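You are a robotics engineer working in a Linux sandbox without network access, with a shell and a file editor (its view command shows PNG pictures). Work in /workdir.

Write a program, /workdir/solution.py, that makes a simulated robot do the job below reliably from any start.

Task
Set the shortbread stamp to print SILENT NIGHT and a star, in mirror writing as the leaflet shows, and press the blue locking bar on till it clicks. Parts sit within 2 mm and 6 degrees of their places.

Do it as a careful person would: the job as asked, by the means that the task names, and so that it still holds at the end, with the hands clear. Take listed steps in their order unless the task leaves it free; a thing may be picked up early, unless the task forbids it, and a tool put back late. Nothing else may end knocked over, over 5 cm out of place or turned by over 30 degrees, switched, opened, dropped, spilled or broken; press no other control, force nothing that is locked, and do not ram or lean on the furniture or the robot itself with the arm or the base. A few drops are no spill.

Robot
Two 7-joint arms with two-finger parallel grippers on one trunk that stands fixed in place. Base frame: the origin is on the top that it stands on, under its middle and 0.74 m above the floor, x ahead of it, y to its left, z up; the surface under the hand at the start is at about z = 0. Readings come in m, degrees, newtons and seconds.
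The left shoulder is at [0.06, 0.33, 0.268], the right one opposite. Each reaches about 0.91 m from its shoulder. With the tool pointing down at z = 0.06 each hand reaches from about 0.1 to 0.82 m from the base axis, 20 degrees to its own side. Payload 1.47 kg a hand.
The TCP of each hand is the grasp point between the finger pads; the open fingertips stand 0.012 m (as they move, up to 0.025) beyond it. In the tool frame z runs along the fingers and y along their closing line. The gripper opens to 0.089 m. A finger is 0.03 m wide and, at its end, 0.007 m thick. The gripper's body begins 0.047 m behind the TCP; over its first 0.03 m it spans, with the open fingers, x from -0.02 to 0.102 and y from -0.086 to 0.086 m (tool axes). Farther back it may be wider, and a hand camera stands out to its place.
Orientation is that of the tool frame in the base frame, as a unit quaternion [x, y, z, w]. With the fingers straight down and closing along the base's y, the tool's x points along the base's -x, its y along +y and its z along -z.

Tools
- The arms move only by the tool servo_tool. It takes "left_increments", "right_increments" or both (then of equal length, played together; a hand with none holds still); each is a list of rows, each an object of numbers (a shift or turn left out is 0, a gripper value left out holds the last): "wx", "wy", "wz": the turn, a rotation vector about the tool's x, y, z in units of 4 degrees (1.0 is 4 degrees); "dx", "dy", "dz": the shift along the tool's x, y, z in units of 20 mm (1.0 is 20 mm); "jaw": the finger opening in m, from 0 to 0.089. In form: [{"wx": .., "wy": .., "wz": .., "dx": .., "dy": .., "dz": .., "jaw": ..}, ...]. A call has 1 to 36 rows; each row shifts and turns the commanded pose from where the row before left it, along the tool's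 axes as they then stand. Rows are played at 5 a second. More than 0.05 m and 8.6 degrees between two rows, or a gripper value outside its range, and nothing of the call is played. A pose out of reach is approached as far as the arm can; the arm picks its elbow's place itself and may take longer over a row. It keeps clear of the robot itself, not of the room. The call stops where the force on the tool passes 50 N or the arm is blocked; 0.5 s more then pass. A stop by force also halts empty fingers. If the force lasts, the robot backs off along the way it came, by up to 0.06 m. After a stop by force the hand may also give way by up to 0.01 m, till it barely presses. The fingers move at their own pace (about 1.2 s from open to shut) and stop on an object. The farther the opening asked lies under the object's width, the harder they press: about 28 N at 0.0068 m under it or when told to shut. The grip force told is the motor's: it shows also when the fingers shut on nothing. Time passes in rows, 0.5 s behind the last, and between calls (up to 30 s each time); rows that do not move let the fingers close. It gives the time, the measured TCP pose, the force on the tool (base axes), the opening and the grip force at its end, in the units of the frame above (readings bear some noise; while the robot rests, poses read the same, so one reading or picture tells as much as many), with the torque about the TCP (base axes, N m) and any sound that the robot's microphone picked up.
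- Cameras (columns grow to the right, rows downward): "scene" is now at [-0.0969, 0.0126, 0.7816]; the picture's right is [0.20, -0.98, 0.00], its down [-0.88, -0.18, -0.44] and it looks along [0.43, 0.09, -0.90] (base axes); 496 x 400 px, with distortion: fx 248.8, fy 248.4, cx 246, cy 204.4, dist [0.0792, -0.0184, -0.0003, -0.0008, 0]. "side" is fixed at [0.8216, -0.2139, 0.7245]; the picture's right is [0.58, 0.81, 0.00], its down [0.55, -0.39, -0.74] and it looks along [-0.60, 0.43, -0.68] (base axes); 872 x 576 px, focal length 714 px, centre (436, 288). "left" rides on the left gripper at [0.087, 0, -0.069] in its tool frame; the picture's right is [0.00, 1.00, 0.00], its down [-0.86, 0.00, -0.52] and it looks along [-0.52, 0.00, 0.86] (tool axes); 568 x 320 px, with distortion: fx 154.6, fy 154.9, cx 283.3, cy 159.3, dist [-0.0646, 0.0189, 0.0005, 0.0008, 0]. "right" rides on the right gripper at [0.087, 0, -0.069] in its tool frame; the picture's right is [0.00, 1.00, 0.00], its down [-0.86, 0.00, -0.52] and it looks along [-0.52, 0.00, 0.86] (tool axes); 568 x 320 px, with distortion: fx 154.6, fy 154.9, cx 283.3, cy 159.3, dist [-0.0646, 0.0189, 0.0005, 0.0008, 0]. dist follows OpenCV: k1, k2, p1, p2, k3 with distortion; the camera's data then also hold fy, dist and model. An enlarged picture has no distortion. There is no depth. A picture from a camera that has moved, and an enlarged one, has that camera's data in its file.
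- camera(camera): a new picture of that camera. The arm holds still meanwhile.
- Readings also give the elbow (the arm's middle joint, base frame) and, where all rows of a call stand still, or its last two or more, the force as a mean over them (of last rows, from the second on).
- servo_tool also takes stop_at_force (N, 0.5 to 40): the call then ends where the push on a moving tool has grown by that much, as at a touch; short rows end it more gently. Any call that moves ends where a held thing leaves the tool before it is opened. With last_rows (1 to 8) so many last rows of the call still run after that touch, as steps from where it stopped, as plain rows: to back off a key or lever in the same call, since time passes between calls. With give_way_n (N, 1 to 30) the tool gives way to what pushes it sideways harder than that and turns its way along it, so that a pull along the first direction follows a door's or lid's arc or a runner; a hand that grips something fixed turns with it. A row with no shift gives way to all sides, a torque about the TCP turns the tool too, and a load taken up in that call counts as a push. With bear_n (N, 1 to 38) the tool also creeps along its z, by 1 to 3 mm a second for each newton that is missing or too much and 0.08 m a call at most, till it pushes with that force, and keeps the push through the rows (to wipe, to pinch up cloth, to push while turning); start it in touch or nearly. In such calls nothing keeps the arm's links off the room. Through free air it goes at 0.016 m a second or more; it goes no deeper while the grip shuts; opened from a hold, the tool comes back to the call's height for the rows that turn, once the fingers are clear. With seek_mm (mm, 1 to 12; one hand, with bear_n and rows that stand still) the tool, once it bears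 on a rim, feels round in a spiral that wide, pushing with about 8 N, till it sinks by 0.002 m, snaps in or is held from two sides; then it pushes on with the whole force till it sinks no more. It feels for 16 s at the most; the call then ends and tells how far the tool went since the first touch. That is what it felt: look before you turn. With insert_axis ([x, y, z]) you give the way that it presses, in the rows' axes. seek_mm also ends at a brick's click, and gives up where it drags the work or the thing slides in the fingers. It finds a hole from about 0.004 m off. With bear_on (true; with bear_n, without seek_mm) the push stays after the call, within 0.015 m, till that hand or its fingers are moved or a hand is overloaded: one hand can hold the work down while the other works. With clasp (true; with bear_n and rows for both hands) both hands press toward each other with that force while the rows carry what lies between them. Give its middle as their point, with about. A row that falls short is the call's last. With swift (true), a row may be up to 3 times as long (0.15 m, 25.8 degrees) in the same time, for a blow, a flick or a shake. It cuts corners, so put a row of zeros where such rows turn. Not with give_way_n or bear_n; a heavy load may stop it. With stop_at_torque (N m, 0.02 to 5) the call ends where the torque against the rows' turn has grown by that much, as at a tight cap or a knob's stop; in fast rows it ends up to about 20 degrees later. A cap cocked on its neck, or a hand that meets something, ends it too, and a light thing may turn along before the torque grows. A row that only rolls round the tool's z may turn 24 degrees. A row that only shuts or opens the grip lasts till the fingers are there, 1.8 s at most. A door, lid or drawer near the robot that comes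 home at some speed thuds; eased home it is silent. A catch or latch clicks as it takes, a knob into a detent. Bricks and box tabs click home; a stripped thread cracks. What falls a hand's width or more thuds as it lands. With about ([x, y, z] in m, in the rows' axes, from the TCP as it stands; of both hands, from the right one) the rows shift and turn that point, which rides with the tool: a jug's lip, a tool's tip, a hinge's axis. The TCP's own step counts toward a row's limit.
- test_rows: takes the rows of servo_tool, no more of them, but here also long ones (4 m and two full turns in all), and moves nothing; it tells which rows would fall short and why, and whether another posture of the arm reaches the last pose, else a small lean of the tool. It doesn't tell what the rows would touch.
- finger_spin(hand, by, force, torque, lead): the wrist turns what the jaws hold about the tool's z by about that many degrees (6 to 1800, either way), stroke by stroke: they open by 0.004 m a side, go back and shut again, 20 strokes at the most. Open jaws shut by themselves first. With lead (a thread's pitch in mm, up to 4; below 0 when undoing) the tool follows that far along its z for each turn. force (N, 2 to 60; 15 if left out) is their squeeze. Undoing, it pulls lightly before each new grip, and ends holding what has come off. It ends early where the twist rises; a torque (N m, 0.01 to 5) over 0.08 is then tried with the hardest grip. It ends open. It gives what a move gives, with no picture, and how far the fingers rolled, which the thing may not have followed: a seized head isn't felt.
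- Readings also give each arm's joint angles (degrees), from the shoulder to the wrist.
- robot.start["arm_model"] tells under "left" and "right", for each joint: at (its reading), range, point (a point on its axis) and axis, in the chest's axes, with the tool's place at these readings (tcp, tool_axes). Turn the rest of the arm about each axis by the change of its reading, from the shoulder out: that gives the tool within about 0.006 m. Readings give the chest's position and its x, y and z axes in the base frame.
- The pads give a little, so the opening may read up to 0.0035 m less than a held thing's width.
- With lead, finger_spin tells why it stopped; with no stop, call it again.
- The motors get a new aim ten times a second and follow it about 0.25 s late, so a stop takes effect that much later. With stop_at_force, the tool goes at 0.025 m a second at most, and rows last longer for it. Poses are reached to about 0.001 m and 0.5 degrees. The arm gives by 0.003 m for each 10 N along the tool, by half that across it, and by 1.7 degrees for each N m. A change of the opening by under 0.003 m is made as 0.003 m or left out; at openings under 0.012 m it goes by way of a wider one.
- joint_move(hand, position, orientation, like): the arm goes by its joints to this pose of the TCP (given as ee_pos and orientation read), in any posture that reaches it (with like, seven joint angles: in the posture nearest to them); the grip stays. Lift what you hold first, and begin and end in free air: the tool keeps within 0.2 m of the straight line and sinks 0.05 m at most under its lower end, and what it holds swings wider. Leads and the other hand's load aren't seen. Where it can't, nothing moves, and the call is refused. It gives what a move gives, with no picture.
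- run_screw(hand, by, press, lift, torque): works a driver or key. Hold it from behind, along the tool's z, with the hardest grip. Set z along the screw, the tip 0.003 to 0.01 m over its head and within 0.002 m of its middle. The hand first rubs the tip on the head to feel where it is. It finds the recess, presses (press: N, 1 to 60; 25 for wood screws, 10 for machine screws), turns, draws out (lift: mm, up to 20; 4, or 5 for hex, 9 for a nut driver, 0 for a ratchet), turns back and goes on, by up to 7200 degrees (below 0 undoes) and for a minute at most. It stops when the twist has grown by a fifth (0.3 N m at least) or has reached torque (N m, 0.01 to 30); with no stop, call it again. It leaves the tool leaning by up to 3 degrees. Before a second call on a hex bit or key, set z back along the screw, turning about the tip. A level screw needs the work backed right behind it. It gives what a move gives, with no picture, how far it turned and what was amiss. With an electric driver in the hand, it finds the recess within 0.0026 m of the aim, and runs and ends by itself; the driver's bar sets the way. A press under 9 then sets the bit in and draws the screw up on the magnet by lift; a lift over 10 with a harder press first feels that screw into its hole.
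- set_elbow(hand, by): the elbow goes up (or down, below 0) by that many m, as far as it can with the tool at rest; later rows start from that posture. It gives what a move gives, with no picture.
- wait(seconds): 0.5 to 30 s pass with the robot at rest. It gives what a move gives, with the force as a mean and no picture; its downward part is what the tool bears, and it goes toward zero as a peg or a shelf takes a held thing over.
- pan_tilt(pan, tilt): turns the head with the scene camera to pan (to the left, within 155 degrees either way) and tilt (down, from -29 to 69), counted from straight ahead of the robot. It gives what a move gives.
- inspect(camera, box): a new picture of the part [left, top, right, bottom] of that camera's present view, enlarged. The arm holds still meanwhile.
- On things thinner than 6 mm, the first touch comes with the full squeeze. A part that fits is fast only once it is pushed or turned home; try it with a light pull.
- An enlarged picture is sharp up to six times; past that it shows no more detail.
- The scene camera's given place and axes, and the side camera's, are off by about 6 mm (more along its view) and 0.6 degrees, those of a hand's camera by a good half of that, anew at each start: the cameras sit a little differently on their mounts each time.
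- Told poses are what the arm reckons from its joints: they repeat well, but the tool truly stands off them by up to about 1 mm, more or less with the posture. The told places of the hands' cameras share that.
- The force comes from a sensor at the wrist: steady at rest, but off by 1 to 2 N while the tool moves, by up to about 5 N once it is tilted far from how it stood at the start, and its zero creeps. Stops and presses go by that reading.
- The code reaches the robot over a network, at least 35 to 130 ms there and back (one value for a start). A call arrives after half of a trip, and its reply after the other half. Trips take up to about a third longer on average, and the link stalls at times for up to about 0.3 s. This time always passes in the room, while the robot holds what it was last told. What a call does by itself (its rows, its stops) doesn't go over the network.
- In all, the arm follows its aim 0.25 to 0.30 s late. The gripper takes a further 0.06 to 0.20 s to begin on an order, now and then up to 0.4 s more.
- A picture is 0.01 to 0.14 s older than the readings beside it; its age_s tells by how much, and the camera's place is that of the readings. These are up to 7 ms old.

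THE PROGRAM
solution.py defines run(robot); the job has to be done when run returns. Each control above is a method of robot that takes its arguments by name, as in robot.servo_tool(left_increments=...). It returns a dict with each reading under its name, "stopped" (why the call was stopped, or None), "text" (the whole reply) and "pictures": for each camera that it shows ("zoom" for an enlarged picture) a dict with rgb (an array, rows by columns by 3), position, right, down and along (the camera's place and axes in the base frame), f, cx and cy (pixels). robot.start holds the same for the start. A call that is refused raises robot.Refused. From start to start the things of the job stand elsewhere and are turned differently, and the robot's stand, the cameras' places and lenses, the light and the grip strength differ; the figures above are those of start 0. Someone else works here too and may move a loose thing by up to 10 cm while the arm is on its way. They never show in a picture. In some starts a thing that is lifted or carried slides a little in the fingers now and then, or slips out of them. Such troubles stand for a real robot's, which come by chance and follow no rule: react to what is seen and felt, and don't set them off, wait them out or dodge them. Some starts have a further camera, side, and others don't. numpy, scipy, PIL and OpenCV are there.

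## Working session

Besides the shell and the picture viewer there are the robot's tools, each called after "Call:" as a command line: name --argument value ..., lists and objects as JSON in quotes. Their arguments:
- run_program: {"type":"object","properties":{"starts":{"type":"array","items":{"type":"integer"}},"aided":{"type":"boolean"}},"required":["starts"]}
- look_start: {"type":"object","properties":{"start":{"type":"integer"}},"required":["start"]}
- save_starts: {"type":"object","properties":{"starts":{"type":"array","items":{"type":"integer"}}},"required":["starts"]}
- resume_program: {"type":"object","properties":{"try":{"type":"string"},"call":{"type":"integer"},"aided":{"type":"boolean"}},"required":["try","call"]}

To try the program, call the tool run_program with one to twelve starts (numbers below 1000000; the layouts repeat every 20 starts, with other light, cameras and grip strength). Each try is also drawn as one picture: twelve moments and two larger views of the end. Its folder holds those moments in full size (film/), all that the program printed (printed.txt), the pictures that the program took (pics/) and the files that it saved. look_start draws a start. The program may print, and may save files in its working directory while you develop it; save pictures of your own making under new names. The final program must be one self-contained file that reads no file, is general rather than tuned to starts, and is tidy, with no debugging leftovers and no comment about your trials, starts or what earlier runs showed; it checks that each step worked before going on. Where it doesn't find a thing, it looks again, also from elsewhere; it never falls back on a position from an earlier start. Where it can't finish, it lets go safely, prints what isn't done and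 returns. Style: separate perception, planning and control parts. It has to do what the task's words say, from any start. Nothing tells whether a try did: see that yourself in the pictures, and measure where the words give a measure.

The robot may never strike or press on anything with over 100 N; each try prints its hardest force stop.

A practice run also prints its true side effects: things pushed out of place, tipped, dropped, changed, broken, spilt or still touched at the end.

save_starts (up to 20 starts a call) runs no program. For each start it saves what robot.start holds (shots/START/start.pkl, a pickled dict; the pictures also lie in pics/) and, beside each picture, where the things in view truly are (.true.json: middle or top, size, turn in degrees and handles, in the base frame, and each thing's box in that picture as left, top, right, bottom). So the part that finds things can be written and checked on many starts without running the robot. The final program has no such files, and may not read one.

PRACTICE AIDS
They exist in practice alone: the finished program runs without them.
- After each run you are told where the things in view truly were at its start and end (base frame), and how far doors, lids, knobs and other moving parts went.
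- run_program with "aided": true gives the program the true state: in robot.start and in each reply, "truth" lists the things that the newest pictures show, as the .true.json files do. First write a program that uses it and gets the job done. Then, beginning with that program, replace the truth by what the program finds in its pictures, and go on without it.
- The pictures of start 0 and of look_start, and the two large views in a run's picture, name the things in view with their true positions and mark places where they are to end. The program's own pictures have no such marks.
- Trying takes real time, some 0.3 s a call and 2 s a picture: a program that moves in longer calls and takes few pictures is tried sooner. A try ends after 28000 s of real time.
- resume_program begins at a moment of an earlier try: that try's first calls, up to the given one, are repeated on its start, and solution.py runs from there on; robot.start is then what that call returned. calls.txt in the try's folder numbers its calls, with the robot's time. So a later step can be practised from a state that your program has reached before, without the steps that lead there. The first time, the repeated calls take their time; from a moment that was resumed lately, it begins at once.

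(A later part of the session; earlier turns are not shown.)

```bash
cd /workdir; Q=track_tile python3 trace.py 014_start18 | cut -c1-210
```

```text
 16   32s fit_mount n4 rms 0.24
 33   57s fit_mount n4 rms 0.15
 40   64s find_bar (401 -49 12.4 | h90 t2)
 40   64s find_tiles *EHIIJLNNOSTTY doubtful [(431, -215)] clutter 2
 43   79s direct_move (262 -252 10.0 | h51 t0) None
 52   90s track_held [ 0.6 -0.6  0.   0.1 -0.4 -0.1]
 56   95s feel_in r True [ 0.2  0.6 -0.2] gap 18.8
 59   98s direct_move (262 -252 10.0 | h51 t0) None
 68  109s track_held [-0.7 -0.3  0.3  0.   0.6  0. ]
 72  113s feel_toward r short 7.1 stopped in row 5 (righ
 73  117s feel_in r True [-0.1  0.3  0.1] gap 18.8
 86  135s track_held [-0.1 -0.5 -3.4  0.  -1.1 -0. ]
 90  140s feel_in l True [ 0.6 -0.2 -1.6] gap 18.8
 93  143s direct_move (184 213 10.0 | h-169 t0) None
102  154s track_held [ 0.3 -0.3 -0.4  0.  -0.  -0. ]
106  160s feel_in l True [-0.4 -0.2 -0.7] gap 18.8
109  163s direct_move (184 213 10.0 | h-169 t0) None
118  174s track_held [ 0.9 -0.1  0.1 -0.   0.3 -0. ]
122  178s feel_toward l short 6.5 stopped in row 5 (left
123  182s feel_in l True [-0.2  0.4 -0. ] gap 18.8
126  184s direct_move (184 213 10.0 | h-169 t0) None
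135  196s track_held [ 0.5  0.2 -1.4 -0.  -0.6 -0.1]
139  201s feel_in l True [-0.3 -0.2 -1. ] gap 18.8
142  204s direct_move (184 213 10.0 | h-169 t0) None
151  214s track_held [-0.6 -0.3 -0.3  0.  -0.3 -0.1]
155  220s feel_in l True [-0.1 -0.  -0.5] gap 18.8
158  223s direct_move (184 213 10.0 | h-169 t0) None
167  235s track_held [ 0.4 -0.3  0.   0.  -0.9 -0.1]
171  239s feel_toward l short 6.4 stopped in row 5 (left
172  243s feel_in l True [ 0.3  0.1 -0.1] gap 18.8
175  245s direct_move (184 213 10.0 | h-169 t0) None
175  245s direct_move (262 -252 10.0 | h51 t0) None
185  259s track_held [-0.3 -0.3  0.3  0.   0.1  0. ]
189  264s feel_toward r short 6.8 stopped in row 5 (righ
191  271s feel_in r True [-0.1  0.6 -0.1] gap 18.8
194  273s direct_move (262 -252 10.0 | h51 t0) None
194  273s direct_move (205 -361 10.0 | h153 t0) None
194  273s direct_move (184 213 10.0 | h-169 t0) None
194  273s direct_move (184 213 10.0 | h-169 t0) None
206  291s track_held [-0.1  0.1 -0.1 -0.   0.9 -0. ]
210  296s feel_toward l short 9.7 stopped in row 3 (left
214  309s feel_in l False [0.1 0.7 2.4] gap 18.8
216  311s track_held [ 0.3  0.7  0.3 -0.   0.4  0. ]
217  311s track_plate s0.89 n141 [ 2.4 -1.2 -0.2]
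220  315s feel_toward l short 9.9 stopped in row 3 (left
224  329s feel_in l False [ 1.  -0.7  5.3] gap 18.8
226  330s track_held [ 0.7  0.3 -2.4 -0.  -5.9  0. ]
230  335s feel_toward l short 7.8 stopped in row 4 (left
234  349s feel_in l False [ 1.7 -1.   4.3] gap 18.8
235  350s >>> Trouble: the part would not go into its place.
238  356s feel_toward l short 3.4 stopped in row 9 (left
258  374s find_bar (401 -53 11.4 | h90 t2)
258  374s find_tiles *JNOTY doubtful [] clutter 3
258  374s direct_move (261 -251 10.0 | h51 t0) None
258  374s direct_move (205 -361 10.0 | h153 t0) None
258  374s direct_move (183 213 10.0 | h-169 t0) None
258  374s direct_move (183 213 10.0 | h-169 t0) None
270  398s track_held [-0.8 -0.1 -0.2 -0.  -4.1 -0.1]
274  403s feel_toward l short 4.9 stopped in row 7 (left
275  406s feel_in l True [-0.  -0.6  0.3] gap 18.8
278  409s direct_move (183 213 10.0 | h-169 t0) None
278  409s direct_move (205 -361 10.0 | h153 t0) None
278  409s direct_move (205 -361 10.0 | h153 t0) None
278  409s direct_move (183 213 10.0 | h-169 t0) None
278  409s turning_move T (183 213 10.0 | h-169 t0) pick (183 214 46 | y-79 r-0 p15) w18 down (300 211 46 | y-90 r0 p15) tile (300 210 10.0 | h-180 t0)
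301  441s track_held [ 0.6 -0.6 -0.1 -0.  -0.5  0.1]
305  447s feel_in l True [0.2 0.1 0.3] gap 18.8
308  450s direct_move (205 -361 10.0 | h153 t0) None
308  450s direct_move (205 -361 10.0 | h153 t0) None
308  450s turning_move * (205 -361 10.0 | h153 t0) pick (217 -367 42 | y153 r0 p-15) w19 down (319 -365 46 | y150 r0 p-5) tile (312 -361 11.9 | h150 t10)
311  456s >>> Trouble: a tile is not where it was.
331  470s find_bar (401 -50 14.6 | h90 t1)
331  470s find_tiles *JOY doubtful [] clutter 3
331  470s direct_move (231 -292 10.0 | h150 t0) None
331  470s direct_move (231 -292 10.0 | h150 t0) None
331  470s turning_move * (231 -292 10.0 | h150 t0) pick (233 -294 45 | y-30 r-0 p15) w19 down (302 -251 45 | y-30 r0 p15) tile (300 -250 10.0 | h150 t0)
332  479s >>> Trouble: the left arm did not get through: stopped (left hand): the arm was blocked; the commanded pose is now the measured one.
350  495s find_bar (400 -49 15.2 | h90 t2)
350  495s find_tiles *JOY doubtful [] clutter 2
350  495s direct_move (231 -292 10.0 | h-30 t0) None
350  495s direct_move (231 -292 10.0 | h-30 t0) None
350  495s turning_move * (231 -292 10.0 | h-30 t0) pick (233 -293 45 | y-30 r-0 p15) w19 down (302 -251 45 | y-30 r0 p15) tile (300 -250 10.0 | h-30 t0)
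355  513s feel_toward r short 3.6 
355  513s >>> Trouble: the fingers did not get hold of the part.
356  514s >>> Trouble: the right arm did not get through: it fell short.
358  517s >>> Trouble: the right arm did not get through: it fell short.
diverged 358: joint_move vs servo_tool
```

```bash
cd /workdir; wc -l src/*; ls; ls runs 2>/dev/null | tail
```

```text
  170 src/a_geometry.py
  120 src/b_robot.py
  238 src/c_parts.py
  206 src/d_perception.py
  436 src/e_finding.py
  289 src/f_planning.py
  242 src/g_control.py
  116 src/h_looking.py
  171 src/i_handling.py
  102 src/j_job.py
 2090 total
__pycache__
build.py
cache.py
collect.py
data
dev.py
exp1.py
exp2.py
exp3.py
exp4.py
exp5.py
fmt2.py
lib0.py
mont.py
pics
rec.py
runs
shots
show.py
solution.py
src
src_old
src_v1
start0
sub.py
t.py
t2.py
t_dims.py
t_glyph.py
t_held.py
t_kin.py
t_plate.py
t_plate2.py
t_spots.py
t_study.py
t_tile.py
trace.py
011_start9
012_start12
013_start0
013_start14
013_start17
013_start9
014_start0
014_start17
014_start18
014_start9
```

```bash
cd /workdir; cat src/a_* src/b_* src/c_*
```

```text
import copy
import functools
import itertools
import re
from dataclasses import dataclass, field, replace

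import cv2
import numpy as np
from scipy import sparse
from scipy.optimize import least_squares
from scipy.spatial.transform import Rotation

# =============================================================================
# Geometry
# =============================================================================

MM = 0.001
X, Y, Z = np.eye(3)


def frame(pos=(0, 0, 0), rotvec_deg=(0, 0, 0)):
    """A pose as a 4 x 4 matrix."""
    pose = np.eye(4)
    pose[:3, :3] = Rotation.from_rotvec(np.asarray(rotvec_deg, float), degrees=True).as_matrix()
    pose[:3, 3] = pos
    return pose


def turned(axis, degrees):
    return frame(rotvec_deg=axis * degrees)


def from_axes(x, y, z, pos):
    pose = np.eye(4)
    pose[:3] = np.column_stack([x, y, z, pos])
    return pose


def inverse(pose):
    return np.linalg.inv(pose)


def apply(pose, points):
    return np.asarray(points) @ pose[:3, :3].T + pose[:3, 3]


def unit(v):
    return v / np.maximum(np.linalg.norm(v, axis=-1, keepdims=True), 1e-12)


def rotvec(pose):
    """The turn of a pose as a rotation vector in degrees."""
    return Rotation.from_matrix(pose[:3, :3]).as_rotvec(degrees=True)


def wrap(degrees):
    return (degrees + 180.0) % 360.0 - 180.0


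def tilt_of(pose):
    """Degrees between a pose's z axis and straight up."""
    return float(np.degrees(np.arccos(np.clip(pose[2, 2], -1, 1))))


def heading_of(pose):
    return float(np.degrees(np.arctan2(pose[1, 0], pose[0, 0])))


def distance(a, b):
    return float(np.linalg.norm(a[:3, 3] - b[:3, 3]))


def is_near(point, others, reach):
    return any(np.linalg.norm(point - other) < reach for other in others)


def angle_between(a, b):
    return float(np.linalg.norm(rotvec(inverse(a) @ b)))


def shifted(pose, by):
    return frame(by) @ pose


def swing(a, b):
    """The shortest turn that takes direction a to direction b."""
    axis = np.cross(a, b)
    return turned(unit(axis), np.degrees(np.arctan2(np.linalg.norm(axis), a @ b)))


def levelled(pose, z):
    """The upright pose at height z with this pose's place and heading."""
    return frame([*pose[:2, 3], z]) @ turned(Z, heading_of(pose))


@dataclass
class Boxes:
    """Boxes, each with a pose at its middle and three half sizes."""
    poses: np.ndarray
    halves: np.ndarray

    @staticmethod
    def spanning(*corner_pairs):
        low, high = np.array(corner_pairs, float).reshape(-1, 2, 3).transpose(1, 0, 2)
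        poses = np.tile(np.eye(4), (len(low), 1, 1))
        poses[:, :3, 3] = (low + high) / 2
        return Boxes(poses, np.abs(high - low) / 2)

    def __add__(self, other):
        return Boxes(np.concatenate([self.poses, other.poses]),
                     np.concatenate([self.halves, other.halves]))

    def at(self, pose):
        return Boxes(pose @ self.poses, self.halves)

    def grown(self, margin):
        return Boxes(self.poses, self.halves + margin)

    def corners(self):
        signs = np.array(list(itertools.product((-1, 1), repeat=3)))
        offsets = (signs * self.halves[:, None]) @ self.poses[:, :3, :3].transpose(0, 2, 1)
        return (offsets + self.poses[:, None, :3, 3]).reshape(-1, 3)

    def lowest(self):
        return self.corners()[:, 2].min()

    def local(self, points):
        """Points (n, 3) in the axes of every box: (boxes, n, 3)."""
        return (points[None] - self.poses[:, None, :3, 3]) @ self.poses[:, :3, :3]

    def distance_to(self, points):
        """Signed distance from each point to the nearest box."""
        over = np.abs(self.local(points)) - self.halves[:, None]
        outside = np.linalg.norm(np.maximum(over, 0), axis=2)
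        return (outside + np.minimum(over.max(axis=2), 0)).min(axis=0, initial=np.inf)

    def hide(self, eye, points):
        """Which points are hidden from the eye by a box."""
        start = self.local(eye[None])
        along = self.local(points) - start
        along[np.abs(along) < 1e-12] = 1e-12
        a, b = (-self.halves[:, None] - start) / along, (self.halves[:, None] - start) / along
        enter, leave = np.minimum(a, b).max(axis=2), np.maximum(a, b).min(axis=2)
        return ((enter < leave) & (enter < 1) & (leave > 0)).any(axis=0)

    def gap_to(self, other, enough=0.05):
        """A lower bound on the gap between two sets of boxes (negative: overlap)."""
        offset = other.poses[None, :, :3, 3] - self.poses[:, None, :3, 3]
        reach = (np.linalg.norm(self.halves, axis=1)[:, None]
                 + np.linalg.norm(other.halves, axis=1)[None])
        i, j = np.nonzero(np.linalg.norm(offset, axis=2) - reach < enough)
        if not len(i):
            return enough
        a, b = self.poses[i, :3, :3], other.poses[j, :3, :3]
        rows_a, rows_b = a.transpose(0, 2, 1), b.transpose(0, 2, 1)
        crossed = unit(np.cross(rows_a[:, :, None], rows_b[:, None]).reshape(-1, 9, 3))
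        axes = np.concatenate([rows_a, rows_b, crossed], axis=1)
        gaps = (np.abs(axes @ offset[i, j][:, :, None])
                - np.abs(axes @ a) @ self.halves[i][:, :, None]
                - np.abs(axes @ b) @ other.halves[j][:, :, None])[:, :, 0]
        gaps[np.linalg.norm(axes, axis=2) < 0.5] = -np.inf
        return min(enough, float(gaps.max(axis=1).min()))


NO_BOXES = Boxes.spanning()


def block(width, depth, low, high):
    """The corner pair of a box that is centred on the z axis; sizes in mm."""
    return np.array([[-width / 2, -depth / 2, low], [width / 2, depth / 2, high]]) * MM


# =============================================================================
# The robot's shape
# =============================================================================

TOOL_DOWN = turned(Y, 180)
CAMERA_IN_TOOL = frame((0.087, 0, -0.069)) @ turned(Y, -31.14) @ turned(Z, 90)
FINGER_HALF_WIDTH = 0.015
MOST_LEAN_BACK, MOST_WRIST_ROLL = 50, 165
HEAD_POST = np.array([[0.012 - 0.1 * z, 0, z, 0.05 if z < 0.1 else 0.035]
                      for z in np.arange(0.02, 0.8, 0.04)])
ROBOT_FEET = Boxes.spanning(block(100, 100, 0, 50) + 0.01 * X,
                            *[block(width, width, 0, height) + (0.06, y, 0)
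                              for y in (-0.33, 0.33) for width, height in ((124, 15), (100, 200))])


def finger_reach(gap):
    """How far the fingertips stand beyond the TCP at this opening."""
    return float(np.interp(gap, [0, 0.019, 0.03, 0.04, 0.06, 0.075, 0.089],
                           [0.0244, 0.0252, 0.0249, 0.0242, 0.0213, 0.0175, 0.0123]))


def finger_boxes(gap):
    tip, inner, w = finger_reach(gap), gap / 2, FINGER_HALF_WIDTH
    pairs = []
    for s in (-1, 1):
        pairs += [((-w, s * inner, tip - 0.04), (w, s * (inner + 0.007), tip)),
                  ((-0.008, s * inner, tip - 0.04), (0.008, s * (inner + 0.018), tip - 0.02)),
                  ((-0.016, s * inner, tip - 0.06), (0.016, s * (inner + 0.024), tip - 0.034))]
    return Boxes.spanning(*pairs)


def body_boxes(gap):
    """The gripper's body, its knuckles and the camera on its stalk."""
    knuckle = 0.058 + 0.32 * gap
    body = Boxes.spanning(((-0.02, -0.052, -0.085), (0.02, 0.052, -0.047)),
                          ((-0.008, -knuckle, -0.075), (0.008, knuckle, -0.035)),
                          ((-0.035, -0.05, -0.15), (0.035, 0.05, -0.085)),
                          ((-0.058, -0.018, -0.125), (-0.02, 0.018, -0.078)))
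    camera = Boxes.spanning(((-0.016, -0.016, -0.032), (0.016, 0.016, 0)),
                            ((-0.006, 0, -0.028), (0.006, 0.08, -0.012)))
    return body + camera.at(CAMERA_IN_TOOL)


class Chain:
    """Kinematics of one arm. Joint angles come in rows of seven, in degrees."""

    def __init__(self, model, chest):
        self.zero = np.array(model["at"], float)
        self.limits = np.array(model["range"], float)
        self.points = apply(chest, model["point"])
        self.axes = unit(np.array(model["axis"], float) @ chest[:3, :3].T)
        self.tool = chest @ from_axes(*np.array(model["tool_axes"], float), model["tcp"])
        self.shoulder = self.points[0]
        self.column = np.array([[*self.shoulder[:2], z, r] for z, r in
                                ((0.0, 0.065), (0.05, 0.05), (0.1, 0.05), (0.15, 0.05),
                                 (0.2, 0.06), (0.268, 0.075))])
        self.link_balls = self._cover_links()

    def _cover_links(self):
        """(link, centre, radius) of balls that cover the arm from the shoulder out."""
        shoulder, _, upper, elbow, wrist, _, flange = self.points
        bend = wrist + self.axes[4] * ((elbow - wrist) @ self.axes[4]) * 0.65
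        knee = flange - self.tool[:3, 2] * 0.085
        runs = ((1, shoulder, upper, 5, 0.06), (2, upper, elbow, 2, 0.07),
                (3, elbow, bend, 3, 0.065), (4, bend, wrist, 5, 0.048),
                (4, wrist - 0.035 * self.axes[5], wrist + 0.035 * self.axes[5], 2, 0.052),
                (5, knee, flange, 3, 0.045))
        return [(link, centre, radius) for link, a, b, count, radius in runs
                for centre in np.linspace(a, b, count)]

    def link_motions(self, joints):
        angles = np.radians(joints - self.zero)
        motions = np.tile(np.eye(4), (len(joints), 7, 1, 1))
        turns = Rotation.from_rotvec((angles[:, :, None] * self.axes).reshape(-1, 3))
        motions[:, :, :3, :3] = turns.as_matrix().reshape(-1, 7, 3, 3)
        motions[:, :, :3, 3] = self.points - (motions[:, :, :3, :3] @ self.points[:, :, None])[..., 0]
        for k in range(1, 7):
            motions[:, k] = motions[:, k - 1] @ motions[:, k]
        return motions

    def tools(self, joints):
        return self.link_motions(joints)[:, 6] @ self.tool

    def balls(self, joints):
        """Balls (postures, n, 4) that cover the arm: centre and radius."""
        motions = self.link_motions(joints)
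        return np.stack([np.column_stack([motions[:, link, :3, :3] @ centre + motions[:, link, :3, 3],
                                          np.full(len(joints), radius)])
                         for link, centre, radius in self.link_balls], axis=1)

    def postures(self, targets):
        """Elbow-up joint angles for tool poses, and whether each pose is reached."""
        targets = np.asarray(targets)
        outward = targets[:, :3, 3] - 0.24 * targets[:, :3, 2] - self.shoulder
        azimuth = np.degrees(np.arctan2(outward[:, 1], outward[:, 0]))
        camera_side = np.degrees(np.arctan2(-targets[:, 0, 1], targets[:, 1, 1])) + 180
        sense = np.sign(self.axes[0, 2])
        joints = np.tile([0.0, -5, 0, 135, 0, 50, 0], (len(targets), 1))
        joints[:, 0] = sense * azimuth
        joints[:, 6] = sense * wrap(azimuth - camera_side)
        free = [0, 1, 3, 4, 5, 6]
        for _ in range(25):
            motions = self.link_motions(joints)
            tools = motions[:, 6] @ self.tool
            turn = Rotation.from_matrix(targets[:, :3, :3] @ tools[:, :3, :3].transpose(0, 2, 1))
            error = np.hstack([targets[:, :3, 3] - tools[:, :3, 3], 0.3 * turn.as_rotvec()])
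            if np.abs(error).max() < 0.0005:
                break
            axes = (motions[:, :, :3, :3] @ self.axes[:, :, None])[..., 0]
            points = (motions[:, :, :3, :3] @ self.points[:, :, None])[..., 0] + motions[:, :, :3, 3]
            jac = np.concatenate([np.cross(axes, tools[:, None, :3, 3] - points), 0.3 * axes], 2)[:, free]
            step = np.linalg.solve(jac @ jac.transpose(0, 2, 1) + 2e-4 * np.eye(6), jac @ error[:, :, None])
            step = np.degrees(step[..., 0])
            joints[:, free] += step / np.maximum(1, np.abs(step).max(axis=1, keepdims=True) / 25)
            joints[:, :6] = np.clip(joints[:, :6], self.limits[:6, 0] + 4, self.limits[:6, 1] - 4)
        joints[:, 6] = wrap(joints[:, 6])
        natural = (joints[:, 1] > -MOST_LEAN_BACK) & (np.abs(joints[:, 6]) < MOST_WRIST_ROLL)
        return joints, natural & (np.abs(error).max(axis=1) < 0.002)


# =============================================================================
# The parts: sizes, letters and the edges that they show
# =============================================================================

BOARD_TOP, PLATE_TOP = 0.010, 0.025
LINES = ("SILENT", "NIGHT*")
POCKET_PITCH, ROW_OFFSET, POCKET_DEPTH = 0.028, 0.036, 0.005
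PEG_OFFSET, PEG_HEIGHT = 0.065, 0.012
HALF_TURN_ALIKE = "HINOS*"

# Centre lines of the letters in mm, in mirror writing as they are seen on the tiles.
STROKES = {
    "E": [[(-4.65, 5.9), (4.65, 5.9), (4.65, -5.9), (-4.65, -5.9)], [(4.65, 0), (-2.7, 0)]],
    "G": [[(-4.9, 3.55), (-2.9, 5.9), (2.45, 5.9), (4.9, 3.25), (4.9, -3.25), (2.45, -5.9),
           (-2.9, -5.9), (-4.9, -3.85), (-4.9, -0.6), (-1.1, -0.6)]],
    "H": [[(-4.9, 5.9), (-4.9, -5.9)], [(4.9, 5.9), (4.9, -5.9)], [(-4.9, 0), (4.9, 0)]],
    "I": [[(0, 5.9), (0, -5.9)], [(-2.1, 5.9), (2.1, 5.9)], [(-2.1, -5.9), (2.1, -5.9)]],
    "J": [[(-4.25, 5.9), (-4.25, -3.0), (-1.85, -5.9), (2.05, -5.9), (4.2, -3.4)]],
    "L": [[(4.65, 5.9), (4.65, -5.9), (-4.65, -5.9)]],
    "N": [[(-4.9, 5.9), (-4.9, -5.9), (4.9, 5.9), (4.9, -5.9)]],
    "O": [[(-4.9, 3.25), (-2.45, 5.9), (2.45, 5.9), (4.9, 3.25), (4.9, -3.25), (2.45, -5.9),
           (-2.45, -5.9), (-4.9, -3.25), (-4.9, 3.25)]],
    "S": [[(-4.9, 3.65), (-2.9, 5.9), (2.9, 5.9), (4.9, 3.9), (4.9, 2.15), (2.9, 0), (-2.9, 0),
           (-4.9, -2.15), (-4.9, -3.9), (-2.9, -5.9), (2.9, -5.9), (4.9, -3.65)]],
    "T": [[(-4.85, 5.9), (4.85, 5.9)], [(0, 5.9), (0, -5.9)]],
    "Y": [[(-4.9, 5.9), (0, 0), (4.9, 5.9)], [(0, 0), (0, -5.9)]],
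}
LETTERS = [*STROKES, "*"]


@dataclass
class Outline:
    """Sample points on the edges that a part shows in a picture, in the part's axes.

    An edge lies between the faces `top` and `side`. A dark edge is darker away from `side`,
    and its colour runs down the side by `relief`; the others are rounded by `relief`.
    """
    points: np.ndarray
    top: np.ndarray
    side: np.ndarray
    dark: np.ndarray
    relief: np.ndarray

    def __add__(self, other):
        return Outline(*map(np.concatenate, zip(vars(self).values(), vars(other).values())))

    def __getitem__(self, keep):
        return Outline(*(values[keep] for values in vars(self).values()))

    def moved(self, by):
        return replace(self, points=self.points + by)


@dataclass
class Shape:
    """A part's edges and the boxes that it fills."""
    outline: Outline
    solid: Boxes


def joined(items):
    first, *rest = items
    return sum(rest, first)


def edge(a, b, top, side, step, dark=False, relief=0.0, trim=1.2 * MM):
    length = np.linalg.norm(b - a)
    count = max(1, int(round((length - 2 * trim) / step)))
    part = (trim + (np.arange(count) + 0.5) / count * (length - 2 * trim)) / length
    ones = np.ones(count)
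    return Outline(a + np.outer(part, b - a), np.outer(ones, top), np.outer(ones, side),
                   np.full(count, dark), relief * ones)


def rim(corners, level, step, **style):
    """The four level edges of a box at its low (0) or high (1) end."""
    (x0, y0, _), (x1, y1, _) = corners
    z = corners[level][2]
    ring = np.array([(x0, y0, z), (x1, y0, z), (x1, y1, z), (x0, y1, z)])
    return joined([edge(ring[k], ring[(k + 1) % 4], Z if level else -Z, side, step, **style)
                   for k, side in enumerate((-Y, X, Y, -X))])


def uprights(corners, step, **style):
    return joined([edge(np.array([corners[i][0], corners[j][1], corners[0][2]]),
                        np.array([corners[i][0], corners[j][1], corners[1][2]]),
                        X * (2 * i - 1), Y * (2 * j - 1), step, **style)
                   for i in (0, 1) for j in (0, 1)])


FLANGE, BODY = block(21.9, 23.9, 0, 5.7), block(17.6, 18.6, 5.7, 18.9)
LETTER_LEVEL, LETTER_CAP, TILE_MIDDLE = 21.95 * MM, 0.6 * MM, 10 * MM * Z
LYING_TILT = 101
TILE_SOLID = Boxes.spanning(FLANGE, BODY, block(12, 14, 18.9, 22))


def stepped(base, top, step, relief, **base_style):
    """The shape of a small box that stands on a wide one."""
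    edges = [rim(base, level, step, relief=relief, **base_style) for level in (0, 1)]
    edges += [uprights(base, step, relief=relief), uprights(top, step, relief=relief),
              rim(top[[0, 0]] * [(1, 1, 1), (-1, -1, 1)], 1, step), rim(top, 1, step, relief=relief)]
    return Shape(joined(edges), Boxes.spanning(base, top))


BLANK_TILE = stepped(FLANGE, BODY, MM, 0.45 * MM)


def letter_mask(letter):
    """A letter as a picture of 20 px a mm with its middle at (200, 200); rows go along y."""
    def pixels(points):
        return np.round((np.array(points) * 20 + 200) * 16).astype(np.int32)

    mask = np.zeros((401, 401), np.uint8)
    if letter == "*":
        angle, radius = np.arange(16) * np.pi / 8, np.tile([7.4, 4.0], 8)
        points = np.column_stack([radius * np.cos(angle), radius * np.sin(angle)])
        return cv2.fillPoly(mask, [pixels(points)], 255, shift=4)
    return cv2.polylines(mask, [pixels(line) for line in STROKES[letter]], False, 255, 44, shift=4)


def letter_outline(letter):
    mask = letter_mask(letter)
    contours = cv2.findContours(mask, cv2.RETR_LIST, cv2.CHAIN_APPROX_NONE)[0]
    columns, rows = np.concatenate([contour[::14, 0] for contour in contours]).T
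    down, right = np.gradient(cv2.GaussianBlur(mask.astype(np.float32), (0, 0), 3))
    ones = np.ones(len(rows))
    points = np.column_stack([(columns - 200) / 20 * MM, (rows - 200) / 20 * MM, LETTER_LEVEL * ones])
    outward = -unit(np.column_stack([right[rows, columns], down[rows, columns], 0 * ones]))
    return Outline(points, np.outer(ones, Z), outward, ones > 0, LETTER_CAP * ones)


LETTER_OUTLINES = {letter: letter_outline(letter) for letter in LETTERS}
TILE_SHAPES = {None: BLANK_TILE, **{letter: Shape(BLANK_TILE.outline + outline, BLANK_TILE.solid)
                                    for letter, outline in LETTER_OUTLINES.items()}}


@dataclass(frozen=True)
class Slot:
    """A pocket of the plate. The plate's y axis points to its red stripe, beside the top row."""
    row: int
    column: int

    @property
    def letter(self):
        return LINES[self.row][::-1][self.column]

    @property
    def mouth(self):
        return np.array([(self.column - 2.5) * POCKET_PITCH, (1 - 2 * self.row) * ROW_OFFSET, 0])

    @property
    def seat(self):
        """The pose of a seated tile in the plate's axes."""
        return frame(self.mouth - POCKET_DEPTH * Z)


SLOTS = [Slot(row, column) for row in range(2) for column in range(6)]
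PEGS = [side * PEG_OFFSET * X for side in (-1, 1)]
STRIPE, STRIPE_MIDDLE = block(173.9, 5.85, 0, 0), 0.056 * Y
PLATE_BODY = block(189.9, 123.9, -15, 0)
PLATE_SOLID = Boxes.spanning(PLATE_BODY, *[block(7, 7, 0, PEG_HEIGHT / MM) + peg for peg in PEGS])


def plate_shape(filled=()):
    """The plate with the rims of its open pockets; the tiles in the others only hide things."""
    edges = [rim(PLATE_BODY, 1, 4 * MM, trim=7 * MM),
             rim(STRIPE + STRIPE_MIDDLE, 1, 3 * MM, dark=True)]
    edges += [rim(block(22.9, 24.85, 0, 0) + slot.mouth, 1, 3 * MM, dark=True)
              for slot in SLOTS if slot not in filled]
    return Shape(joined(edges), joined([PLATE_SOLID] + [TILE_SOLID.at(slot.seat) for slot in filled]))


BLADE, HANDLE = block(163.8, 50.8, 0, 3.7), block(79.5, 11.5, 3.7, 13.4)
BAR = stepped(BLADE, HANDLE, 3 * MM, 0.4 * MM, trim=4 * MM)
BAR.outline += joined([rim(block(7.9, 7.9, 3.7, 3.7) + peg, 1, MM, dark=True) for peg in PEGS])
BAR_SEAT = frame((FLANGE[1, 2] - POCKET_DEPTH) * Z)


@dataclass(eq=False)
class Tile:
    """A loose tile: the pose of the middle of its foot, and its letter if that can be seen."""
    pose: np.ndarray
    letter: str = None

    @property
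    def middle(self):
        return apply(self.pose, TILE_MIDDLE)

    @property
    def upright(self):
        return tilt_of(self.pose) < 1


TABLE = Boxes.spanning(((-1, -1, -0.1), (1, 1, 0)))
BEYOND_THE_WORK = Boxes.spanning(((0.44, -1, 0), (1, 1, 0.17)), ((0.55, -1, 0), (1, 1, 0.28)))


@dataclass
class Scene:
    """What is known about the things on the table."""
    plate: np.ndarray = None
    bar: np.ndarray = None
    board: Boxes = field(default_factory=Boxes.spanning)
    leaflet: Boxes = field(default_factory=lambda: BEYOND_THE_WORK)
    clutter: Boxes = field(default_factory=Boxes.spanning)
    tiles: list = field(default_factory=list)
    filled: set = field(default_factory=set)
    locked: bool = False

    def open_slots(self):
        return [slot for slot in SLOTS if slot not in self.filled]

    def is_clear(self, slot, but):
        """Whether no other loose tile lies in the way of this slot."""
        shaft = Boxes.spanning(block(24, 26, 0, 45)).at(self.plate @ slot.seat)
        return all(shaft.gap_to(TILE_SOLID.at(tile.pose)) > 0 for tile in self.tiles if tile is not but)

    def stamp(self):
        return plate_shape(self.filled).solid.at(self.plate)

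    def standing(self, but=None):
        """All that stands on the table or the board, but for one tile or the bar."""
        solids = [self.leaflet, self.clutter] + [TILE_SOLID.at(t.pose) for t in self.tiles if t is not but]
        solids += [] if self.plate is None else [self.stamp()]
        solids += [] if self.bar is None or self.bar is but else [BAR.solid.at(self.bar)]
        return joined(solids)

    def solids(self, but=None):
        return TABLE + self.board + self.standing(but)

    def level_under(self, point):
        """The height of the surface that bears a thing whose middle is at this point."""
        for solid, top in ((Boxes.spanning(PLATE_BODY).at(self.plate), PLATE_TOP), (self.board, BOARD_TOP)):
            if solid.distance_to(np.array([[*point[:2], top]]))[0] < 1.5 * MM:
                return top
        return 0.0
```

```bash
cd /workdir; cat src/f_*
```

```text
# =============================================================================
# Planning: room to move, routes and viewpoints
# =============================================================================

ROW_SHIFT, ROW_TURN = 0.04, 8.0
TRAVEL_HEIGHT = 0.060
BELOW_TRAVEL = Boxes.spanning(((-1, -1, -0.1), (1, 1, 0.044)))


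def hand_pose(pos, yaw, pitch=0.0, roll=0.0):
    """The tool pointing down, turned by yaw; a pitch above 0 raises its camera."""
    return frame(pos) @ turned(Z, yaw) @ turned(X, roll) @ TOOL_DOWN @ turned(Y, pitch)


def hand_angles(pose):
    """Yaw, roll and pitch of a tool pose."""
    return Rotation.from_matrix((pose @ TOOL_DOWN)[:3, :3]).as_euler("ZXY", degrees=True)


def yaws_near(yaw, step=30):
    """Yaws all round the circle, the nearest to this one first."""
    return sorted(range(0, 360, step), key=lambda other: abs(wrap(other - yaw)))


def backed(pose, by):
    return pose @ frame(-by * Z)


def raised(pose, gap, load=NO_BOXES):
    """A tool pose, lifted till the hand and its load are high enough to travel."""
    lowest = (finger_boxes(gap) + load + body_boxes(gap).grown(6 * MM)).at(pose).lowest()
    return shifted(pose, Z * max(0, TRAVEL_HEIGHT - lowest))


def hover(pose, gap, load=NO_BOXES):
    """The tool pose from which the hand looks at its work before it goes in."""
    return raised(backed(pose, 0.03), gap, load)


def sweep(start, end, shift=ROW_SHIFT):
    """Evenly spaced tool poses after start up to end."""
    first, last = hand_angles(start), hand_angles(end)
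    change = wrap(last - first)
    span = np.hypot(change[0], change[2]) + abs(change[1])
    count = max(1, int(np.ceil(distance(start, end) / shift)), int(np.ceil(span / ROW_TURN)))
    poses = []
    for part in np.arange(1, count + 1) / count:
        yaw, roll, pitch = first + part * change
        poses.append(hand_pose(start[:3, 3] + part * (end[:3, 3] - start[:3, 3]), yaw, pitch, roll))
    return poses


def viewpoint(target, reach, yaw, pitch=0.0, slant=28.0):
    """The tool pose whose camera has the target this far off, slant degrees off the fingers' line."""
    pose = hand_pose((0, 0, 0), yaw, pitch)
    sight = np.array([-np.sin(np.radians(slant)), 0, np.cos(np.radians(slant))])
    return shifted(pose, target - apply(pose, CAMERA_IN_TOOL[:3, 3] + reach * sight))


def close_viewpoints(target, yaw, earlier=()):
    """Tool poses for a close look at a target, from a side that differs from those of the earlier views."""
    for reach, pitch, turn in itertools.product((0.19, 0.25, 0.32), (0, -15, 20), yaws_near(yaw)):
        pose = viewpoint(target, reach, turn, pitch)
        sight = unit(apply(pose, CAMERA_IN_TOOL[:3, 3]) - target)
        if all(sight @ unit(view.eye - target) < np.cos(np.radians(32)) for view in earlier):
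            yield pose


def overview_points(y, side):
    """Tool poses from which an arm's camera looks down from this y on its half of the board."""
    for height, x, turn in itertools.product((0.52, 0.46), (0.3, 0.35), (0, 15, -15)):
        yield viewpoint(np.array([x, y, 0]), height, turn - side * 90, 18, 18)


def parking_pose(side):
    return hand_pose((0.28, side * 0.53, 0.25), -side * 90)


def ways(start, end, side):
    """Lists of stops from start to end: straight, over the top, or by way of a roomy place."""
    yield [end]
    for height in (0.16, 0.28):
        rise, fall = ([shifted(p, Z * (height - p[2, 3]))] * bool(p[2, 3] < height - 0.01) for p in (start, end))
        hubs = [[hand_pose((0.31, side * y, height), 180)] for y in (0.12, 0.32)]
        for stops in [rise, fall] * bool(rise and fall) + [rise + fall] + [rise + hub + fall for hub in hubs]:
            if stops:
                yield stops + [end]


def balls_gap(a, b):
    apart = np.linalg.norm(a[..., :, None, :3] - b[:, :3], axis=-1)
    return (apart - a[..., :, None, 3] - b[:, 3]).min(axis=(-2, -1))


class Room:
    """Tells how much room one arm has among the things and the rest of the robot."""
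    FINGER_MARGIN, BODY_MARGIN, ARM_MARGIN = 1.5 * MM, 6 * MM, 8 * MM
    COLUMN_MARGIN, OTHER_ARM_MARGIN = 10 * MM, 35 * MM
    JOINT_LEVERS = np.radians([0.45, 0.45, 0.3, 0.4, 0.15, 0.25, 0.1])

    def __init__(self, chain, things, other_arm, avoided=()):
        self.chain, self.things, self.avoided = chain, things, avoided
        self.others = np.vstack([HEAD_POST, other_arm + (0, 0, 0, self.OTHER_ARM_MARGIN)])
        self.robot = np.vstack([self.others, chain.column + (0, 0, 0, self.COLUMN_MARGIN)])

    def for_hand(self, pose, gap, load=NO_BOXES):
        """Room beyond the margins for the hand and what it carries; below 0: too tight."""
        near, body = (finger_boxes(gap) + load).at(pose), body_boxes(gap).at(pose)
        to_robot = ((near + body).distance_to(self.robot[:, :3]) - self.robot[:, 3]).min()
        return min(near.gap_to(self.things) - self.FINGER_MARGIN,
                   body.gap_to(self.things) - self.BODY_MARGIN, to_robot - self.BODY_MARGIN)

    def for_links(self, joints):
        """Room beyond the margin for the arm's links in each posture."""
        balls = self.chain.balls(joints)
        flat = balls.reshape(-1, 4)
        to_things = (self.things.distance_to(flat[:, :3]) - flat[:, 3]).reshape(len(joints), -1)
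        return np.minimum.reduce([to_things.min(axis=1), balls_gap(balls, self.others),
                                  balls_gap(balls[:, -5:], self.chain.column)]) - self.ARM_MARGIN

    def admits(self, poses, gap, load=NO_BOXES):
        if any(self.for_hand(pose, gap, load) < 0 for pose in poses):
            return False
        joints, reached = self.chain.postures(poses)
        return reached.all() and self.for_links(joints).min() >= 0

    def lets_in(self, pose, gap):
        """Whether the hand can come down to this pose from its hover."""
        if any(distance(pose, other) < 5 * MM and angle_between(pose, other) < 10 for other in self.avoided):
            return False
        near = backed(pose, 0.018)
        return self.admits([pose, backed(pose, 0.009), near, *sweep(near, hover(pose, gap), shift=0.015)], gap)

    def postures_along(self, joints, stops, gap, load):
        """The postures at the stops, if the arm is free to swing through them from these joints; else None."""
        postures, reached = self.chain.postures(stops)
        if not reached.all():
            return None
        legs = [np.linspace(a, b, 2 + int(np.linalg.norm((b - a) * self.JOINT_LEVERS) / 0.012))
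                for a, b in zip([joints, *postures], postures)]
        links, tools = self.for_links(np.vstack(legs)), self.chain.tools(np.vstack(legs))
        ends = min(self.for_hand(tool, gap, load) for tool in tools[[0, -1]])
        spare = min(12 * MM, 0.5 * ends, ends - MM)
        free = (links.min() >= min(0, links[0] - MM) and all(strays_little(self.chain.tools(leg)) for leg in legs)
                and all(self.for_hand(tool, gap, load) >= spare for tool in tools))
        return postures if free else None


def strays_little(tools):
    """Whether a swing keeps as near to its straight line as the robot demands."""
    places = tools[:, :3, 3]
    straight = np.linspace(places[0], places[-1], len(places))
    return (np.linalg.norm(places - straight, axis=1).max() < 0.17
            and places[:, 2].min() > straight[:, 2].min() - 0.035)


# =============================================================================
# Planning: grips and moves
# =============================================================================

PITCH_RANGE, MOST_ROLL = (-33, 60), 42
STANDING_TILTS = (0, 10, 20, 30, 38)


@dataclass
class Grip:
    """The tool's pose in a part's axes, and the gap of the jaws on the part and on the way to it."""
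    tool: np.ndarray
    width: float
    opening: float


SETTING_GRIPS = [Grip(hand_pose((0, 0, 0.033), yaw), 2 * BODY[1, 1], 0.029) for yaw in (0, 180)]
BAR_GRIPS = [Grip(hand_pose((0, 0, 0.0305), yaw), 2 * HANDLE[1, 1], 0.024) for yaw in (0, 180)]


def seats_of(seat, half_turn_alike):
    return [seat @ turned(Z, turn) for turn in ((0, 180) if half_turn_alike else (0,))]


def direct_move(room, hand, part, grips, plate, seats):
    """The grip and the seat with which one hold takes a part into the plate; or None."""
    def rolling(option):
        grip, seat = option
        roll = room.chain.postures([hand, part @ grip.tool, plate @ seat @ grip.tool])[0][:, 6]
        return np.abs(np.diff(roll)).sum() + 3 * np.maximum(np.abs(roll[1:]) - 120, 0).sum()

    for grip, seat in sorted(itertools.product(grips, seats), key=rolling):
        if room.lets_in(part @ grip.tool, grip.opening) and room.lets_in(plate @ seat @ grip.tool, grip.opening):
            return grip, seat
    return None


def pad_area(tool, box, axis, margin):
    """How many square mm of a box's side a finger pad covers when it closes along this axis."""
    spans = [np.arange(low + MM / 2, high, MM) for low, high in box.T]
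    spans[axis] = [0.0]
    x, _, z = apply(inverse(tool), np.stack(np.meshgrid(*spans), axis=-1).reshape(-1, 3)).T
    return int(((np.abs(x) < FINGER_HALF_WIDTH + margin) & (z < finger_reach(0.02) + margin)).sum())


def lean_cost(pitch):
    return (pitch / np.where(pitch > 0, 50, 30)) ** 2


def release_pose(grip, pitch):
    """The tool pose of this pitch that rests a held tile on the origin, or None if the hand is in the way."""
    pose = hand_pose((0, 0, 0), 0, pitch)
    tile = pose @ inverse(grip.tool)
    pose = shifted(pose, -np.append(apply(tile, TILE_MIDDLE)[:2], TILE_SOLID.at(tile).lowest()))
    free = PITCH_RANGE[0] <= pitch <= PITCH_RANGE[1] and finger_boxes(grip.opening).at(pose).lowest() > 2.5 * MM
    return pose if free else None


@functools.cache
def turning_holds():
    """(cost, grip, release pose) for every hold on a tile's body or foot that can put it down.

    A tile that is let go with a moderate tilt rocks onto its foot. Laying it on its side is
    the costly way out when no hold can stand it up at once.
    """
    holds = []
    for axis, pitch, across, deep in itertools.product((1, 0), range(-180, 180, 15), range(-16, 17, 4), range(-6, 13, 3)):
        tool = hand_pose(TILE_MIDDLE, 90 * (1 - axis), pitch) @ frame((across * MM, 0, deep * MM - finger_reach(0.02)))
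        box = FLANGE if pad_area(tool, FLANGE, axis, 1.5 * MM) else BODY
        area = pad_area(tool, box, axis, -MM)
        if area < 50:
            continue
        grips = [Grip(turned(Z, turn) @ tool, 2 * box[1, axis], 2 * box[1, axis] + 0.011) for turn in (0, 180)]
        for tilt in (*STANDING_TILTS, LYING_TILT):
            lean = pitch - np.copysign(tilt, pitch)
            release = release_pose(grips[0], lean)
            if release is not None:
                cost = 70 / min(area, 160) + min((tilt / 28) ** 2, 5) + lean_cost(lean)
                holds += [(cost, grip, release) for grip in grips]
    return holds


def free_spots(scene, tile):
    """Places on the board for a tile, roomy and near ones first."""
    x, y = np.meshgrid(np.arange(0.18, 0.41, 0.01), np.arange(-0.55, 0.55, 0.01))
    spots = np.column_stack([x.ravel(), y.ravel(), np.full(x.size, BOARD_TOP)])
    spots = spots[scene.board.grown(np.array([-0.035, -0.035, 0.01])).distance_to(spots) < 0]
    room = scene.standing(but=tile).distance_to(spots + 8 * MM * Z)
    cost = np.linalg.norm(spots - tile.middle, axis=1) + np.abs(spots[:, 0] - 0.3) - 8 * np.minimum(room, 0.05)
    chosen = []
    for spot in spots[np.argsort(np.where(room > 0.024, cost, np.inf))[:np.count_nonzero(room > 0.024)]]:
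        if not is_near(spot, chosen, 0.035):
            chosen.append(spot)
    return chosen[:8]


def tiles_to_turn(scene, row):
    """Groups of tiles whose turning may let this row go on, the most promising group first.

    Spare letters stay where they are, so a tile that can't be read is taken only for want of a letter.
    """
    letters = [slot.letter for slot in row]
    known = [tile.letter for tile in scene.tiles]
    lacking = any(letters.count(letter) > known.count(letter) for letter in letters)
    needed = [tile for tile in scene.tiles if tile.letter in [slot.letter for slot in scene.open_slots()]]
    unread = [tile for tile in scene.tiles if tile.letter is None]
    wanted = [tile for tile in needed if tile.letter in letters] + unread * lacking
    on_plate = [tile for tile in needed + unread if scene.level_under(tile.middle) == PLATE_TOP]
    beside = [tile for tile in needed + unread if tile not in wanted
              and any(distance(tile.pose, other.pose) < 0.05 for other in wanted)]
    return on_plate, [t for t in wanted if not t.upright], [t for t in wanted if t.upright], beside


def turning_move(room, tile, spots):
    """The grip and the release pose that bring a tile to one of the spots, better turned; or None."""
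    holds = turning_holds()
    picks = tile.pose @ np.array([grip.tool for _, grip, _ in holds])
    pitch = np.degrees(np.arctan2(picks[:, 2, 0], -picks[:, 2, 2]))
    roll = np.degrees(np.arcsin(picks[:, 2, 1]))
    costs = np.array([cost for cost, _, _ in holds]) + lean_cost(pitch) + (roll / 30) ** 2
    possible = np.flatnonzero((pitch >= PITCH_RANGE[0]) & (pitch <= PITCH_RANGE[1]) & (np.abs(roll) < MOST_ROLL))
    for k in possible[np.argsort(costs[possible])]:
        _, grip, release = holds[k]
        if room.for_hand(picks[k], grip.opening) < 0.7 * MM or not room.lets_in(picks[k], grip.opening):
            continue
        for spot, yaw in itertools.product(spots, yaws_near(hand_angles(picks[k])[0])):
            down = frame(spot) @ turned(Z, yaw) @ release
            stood = levelled(down @ inverse(grip.tool), BOARD_TOP)
            if room.lets_in(down, grip.opening) and room.admits([stood @ g.tool for g in SETTING_GRIPS], 0.029):
                return grip, down
    return None
```

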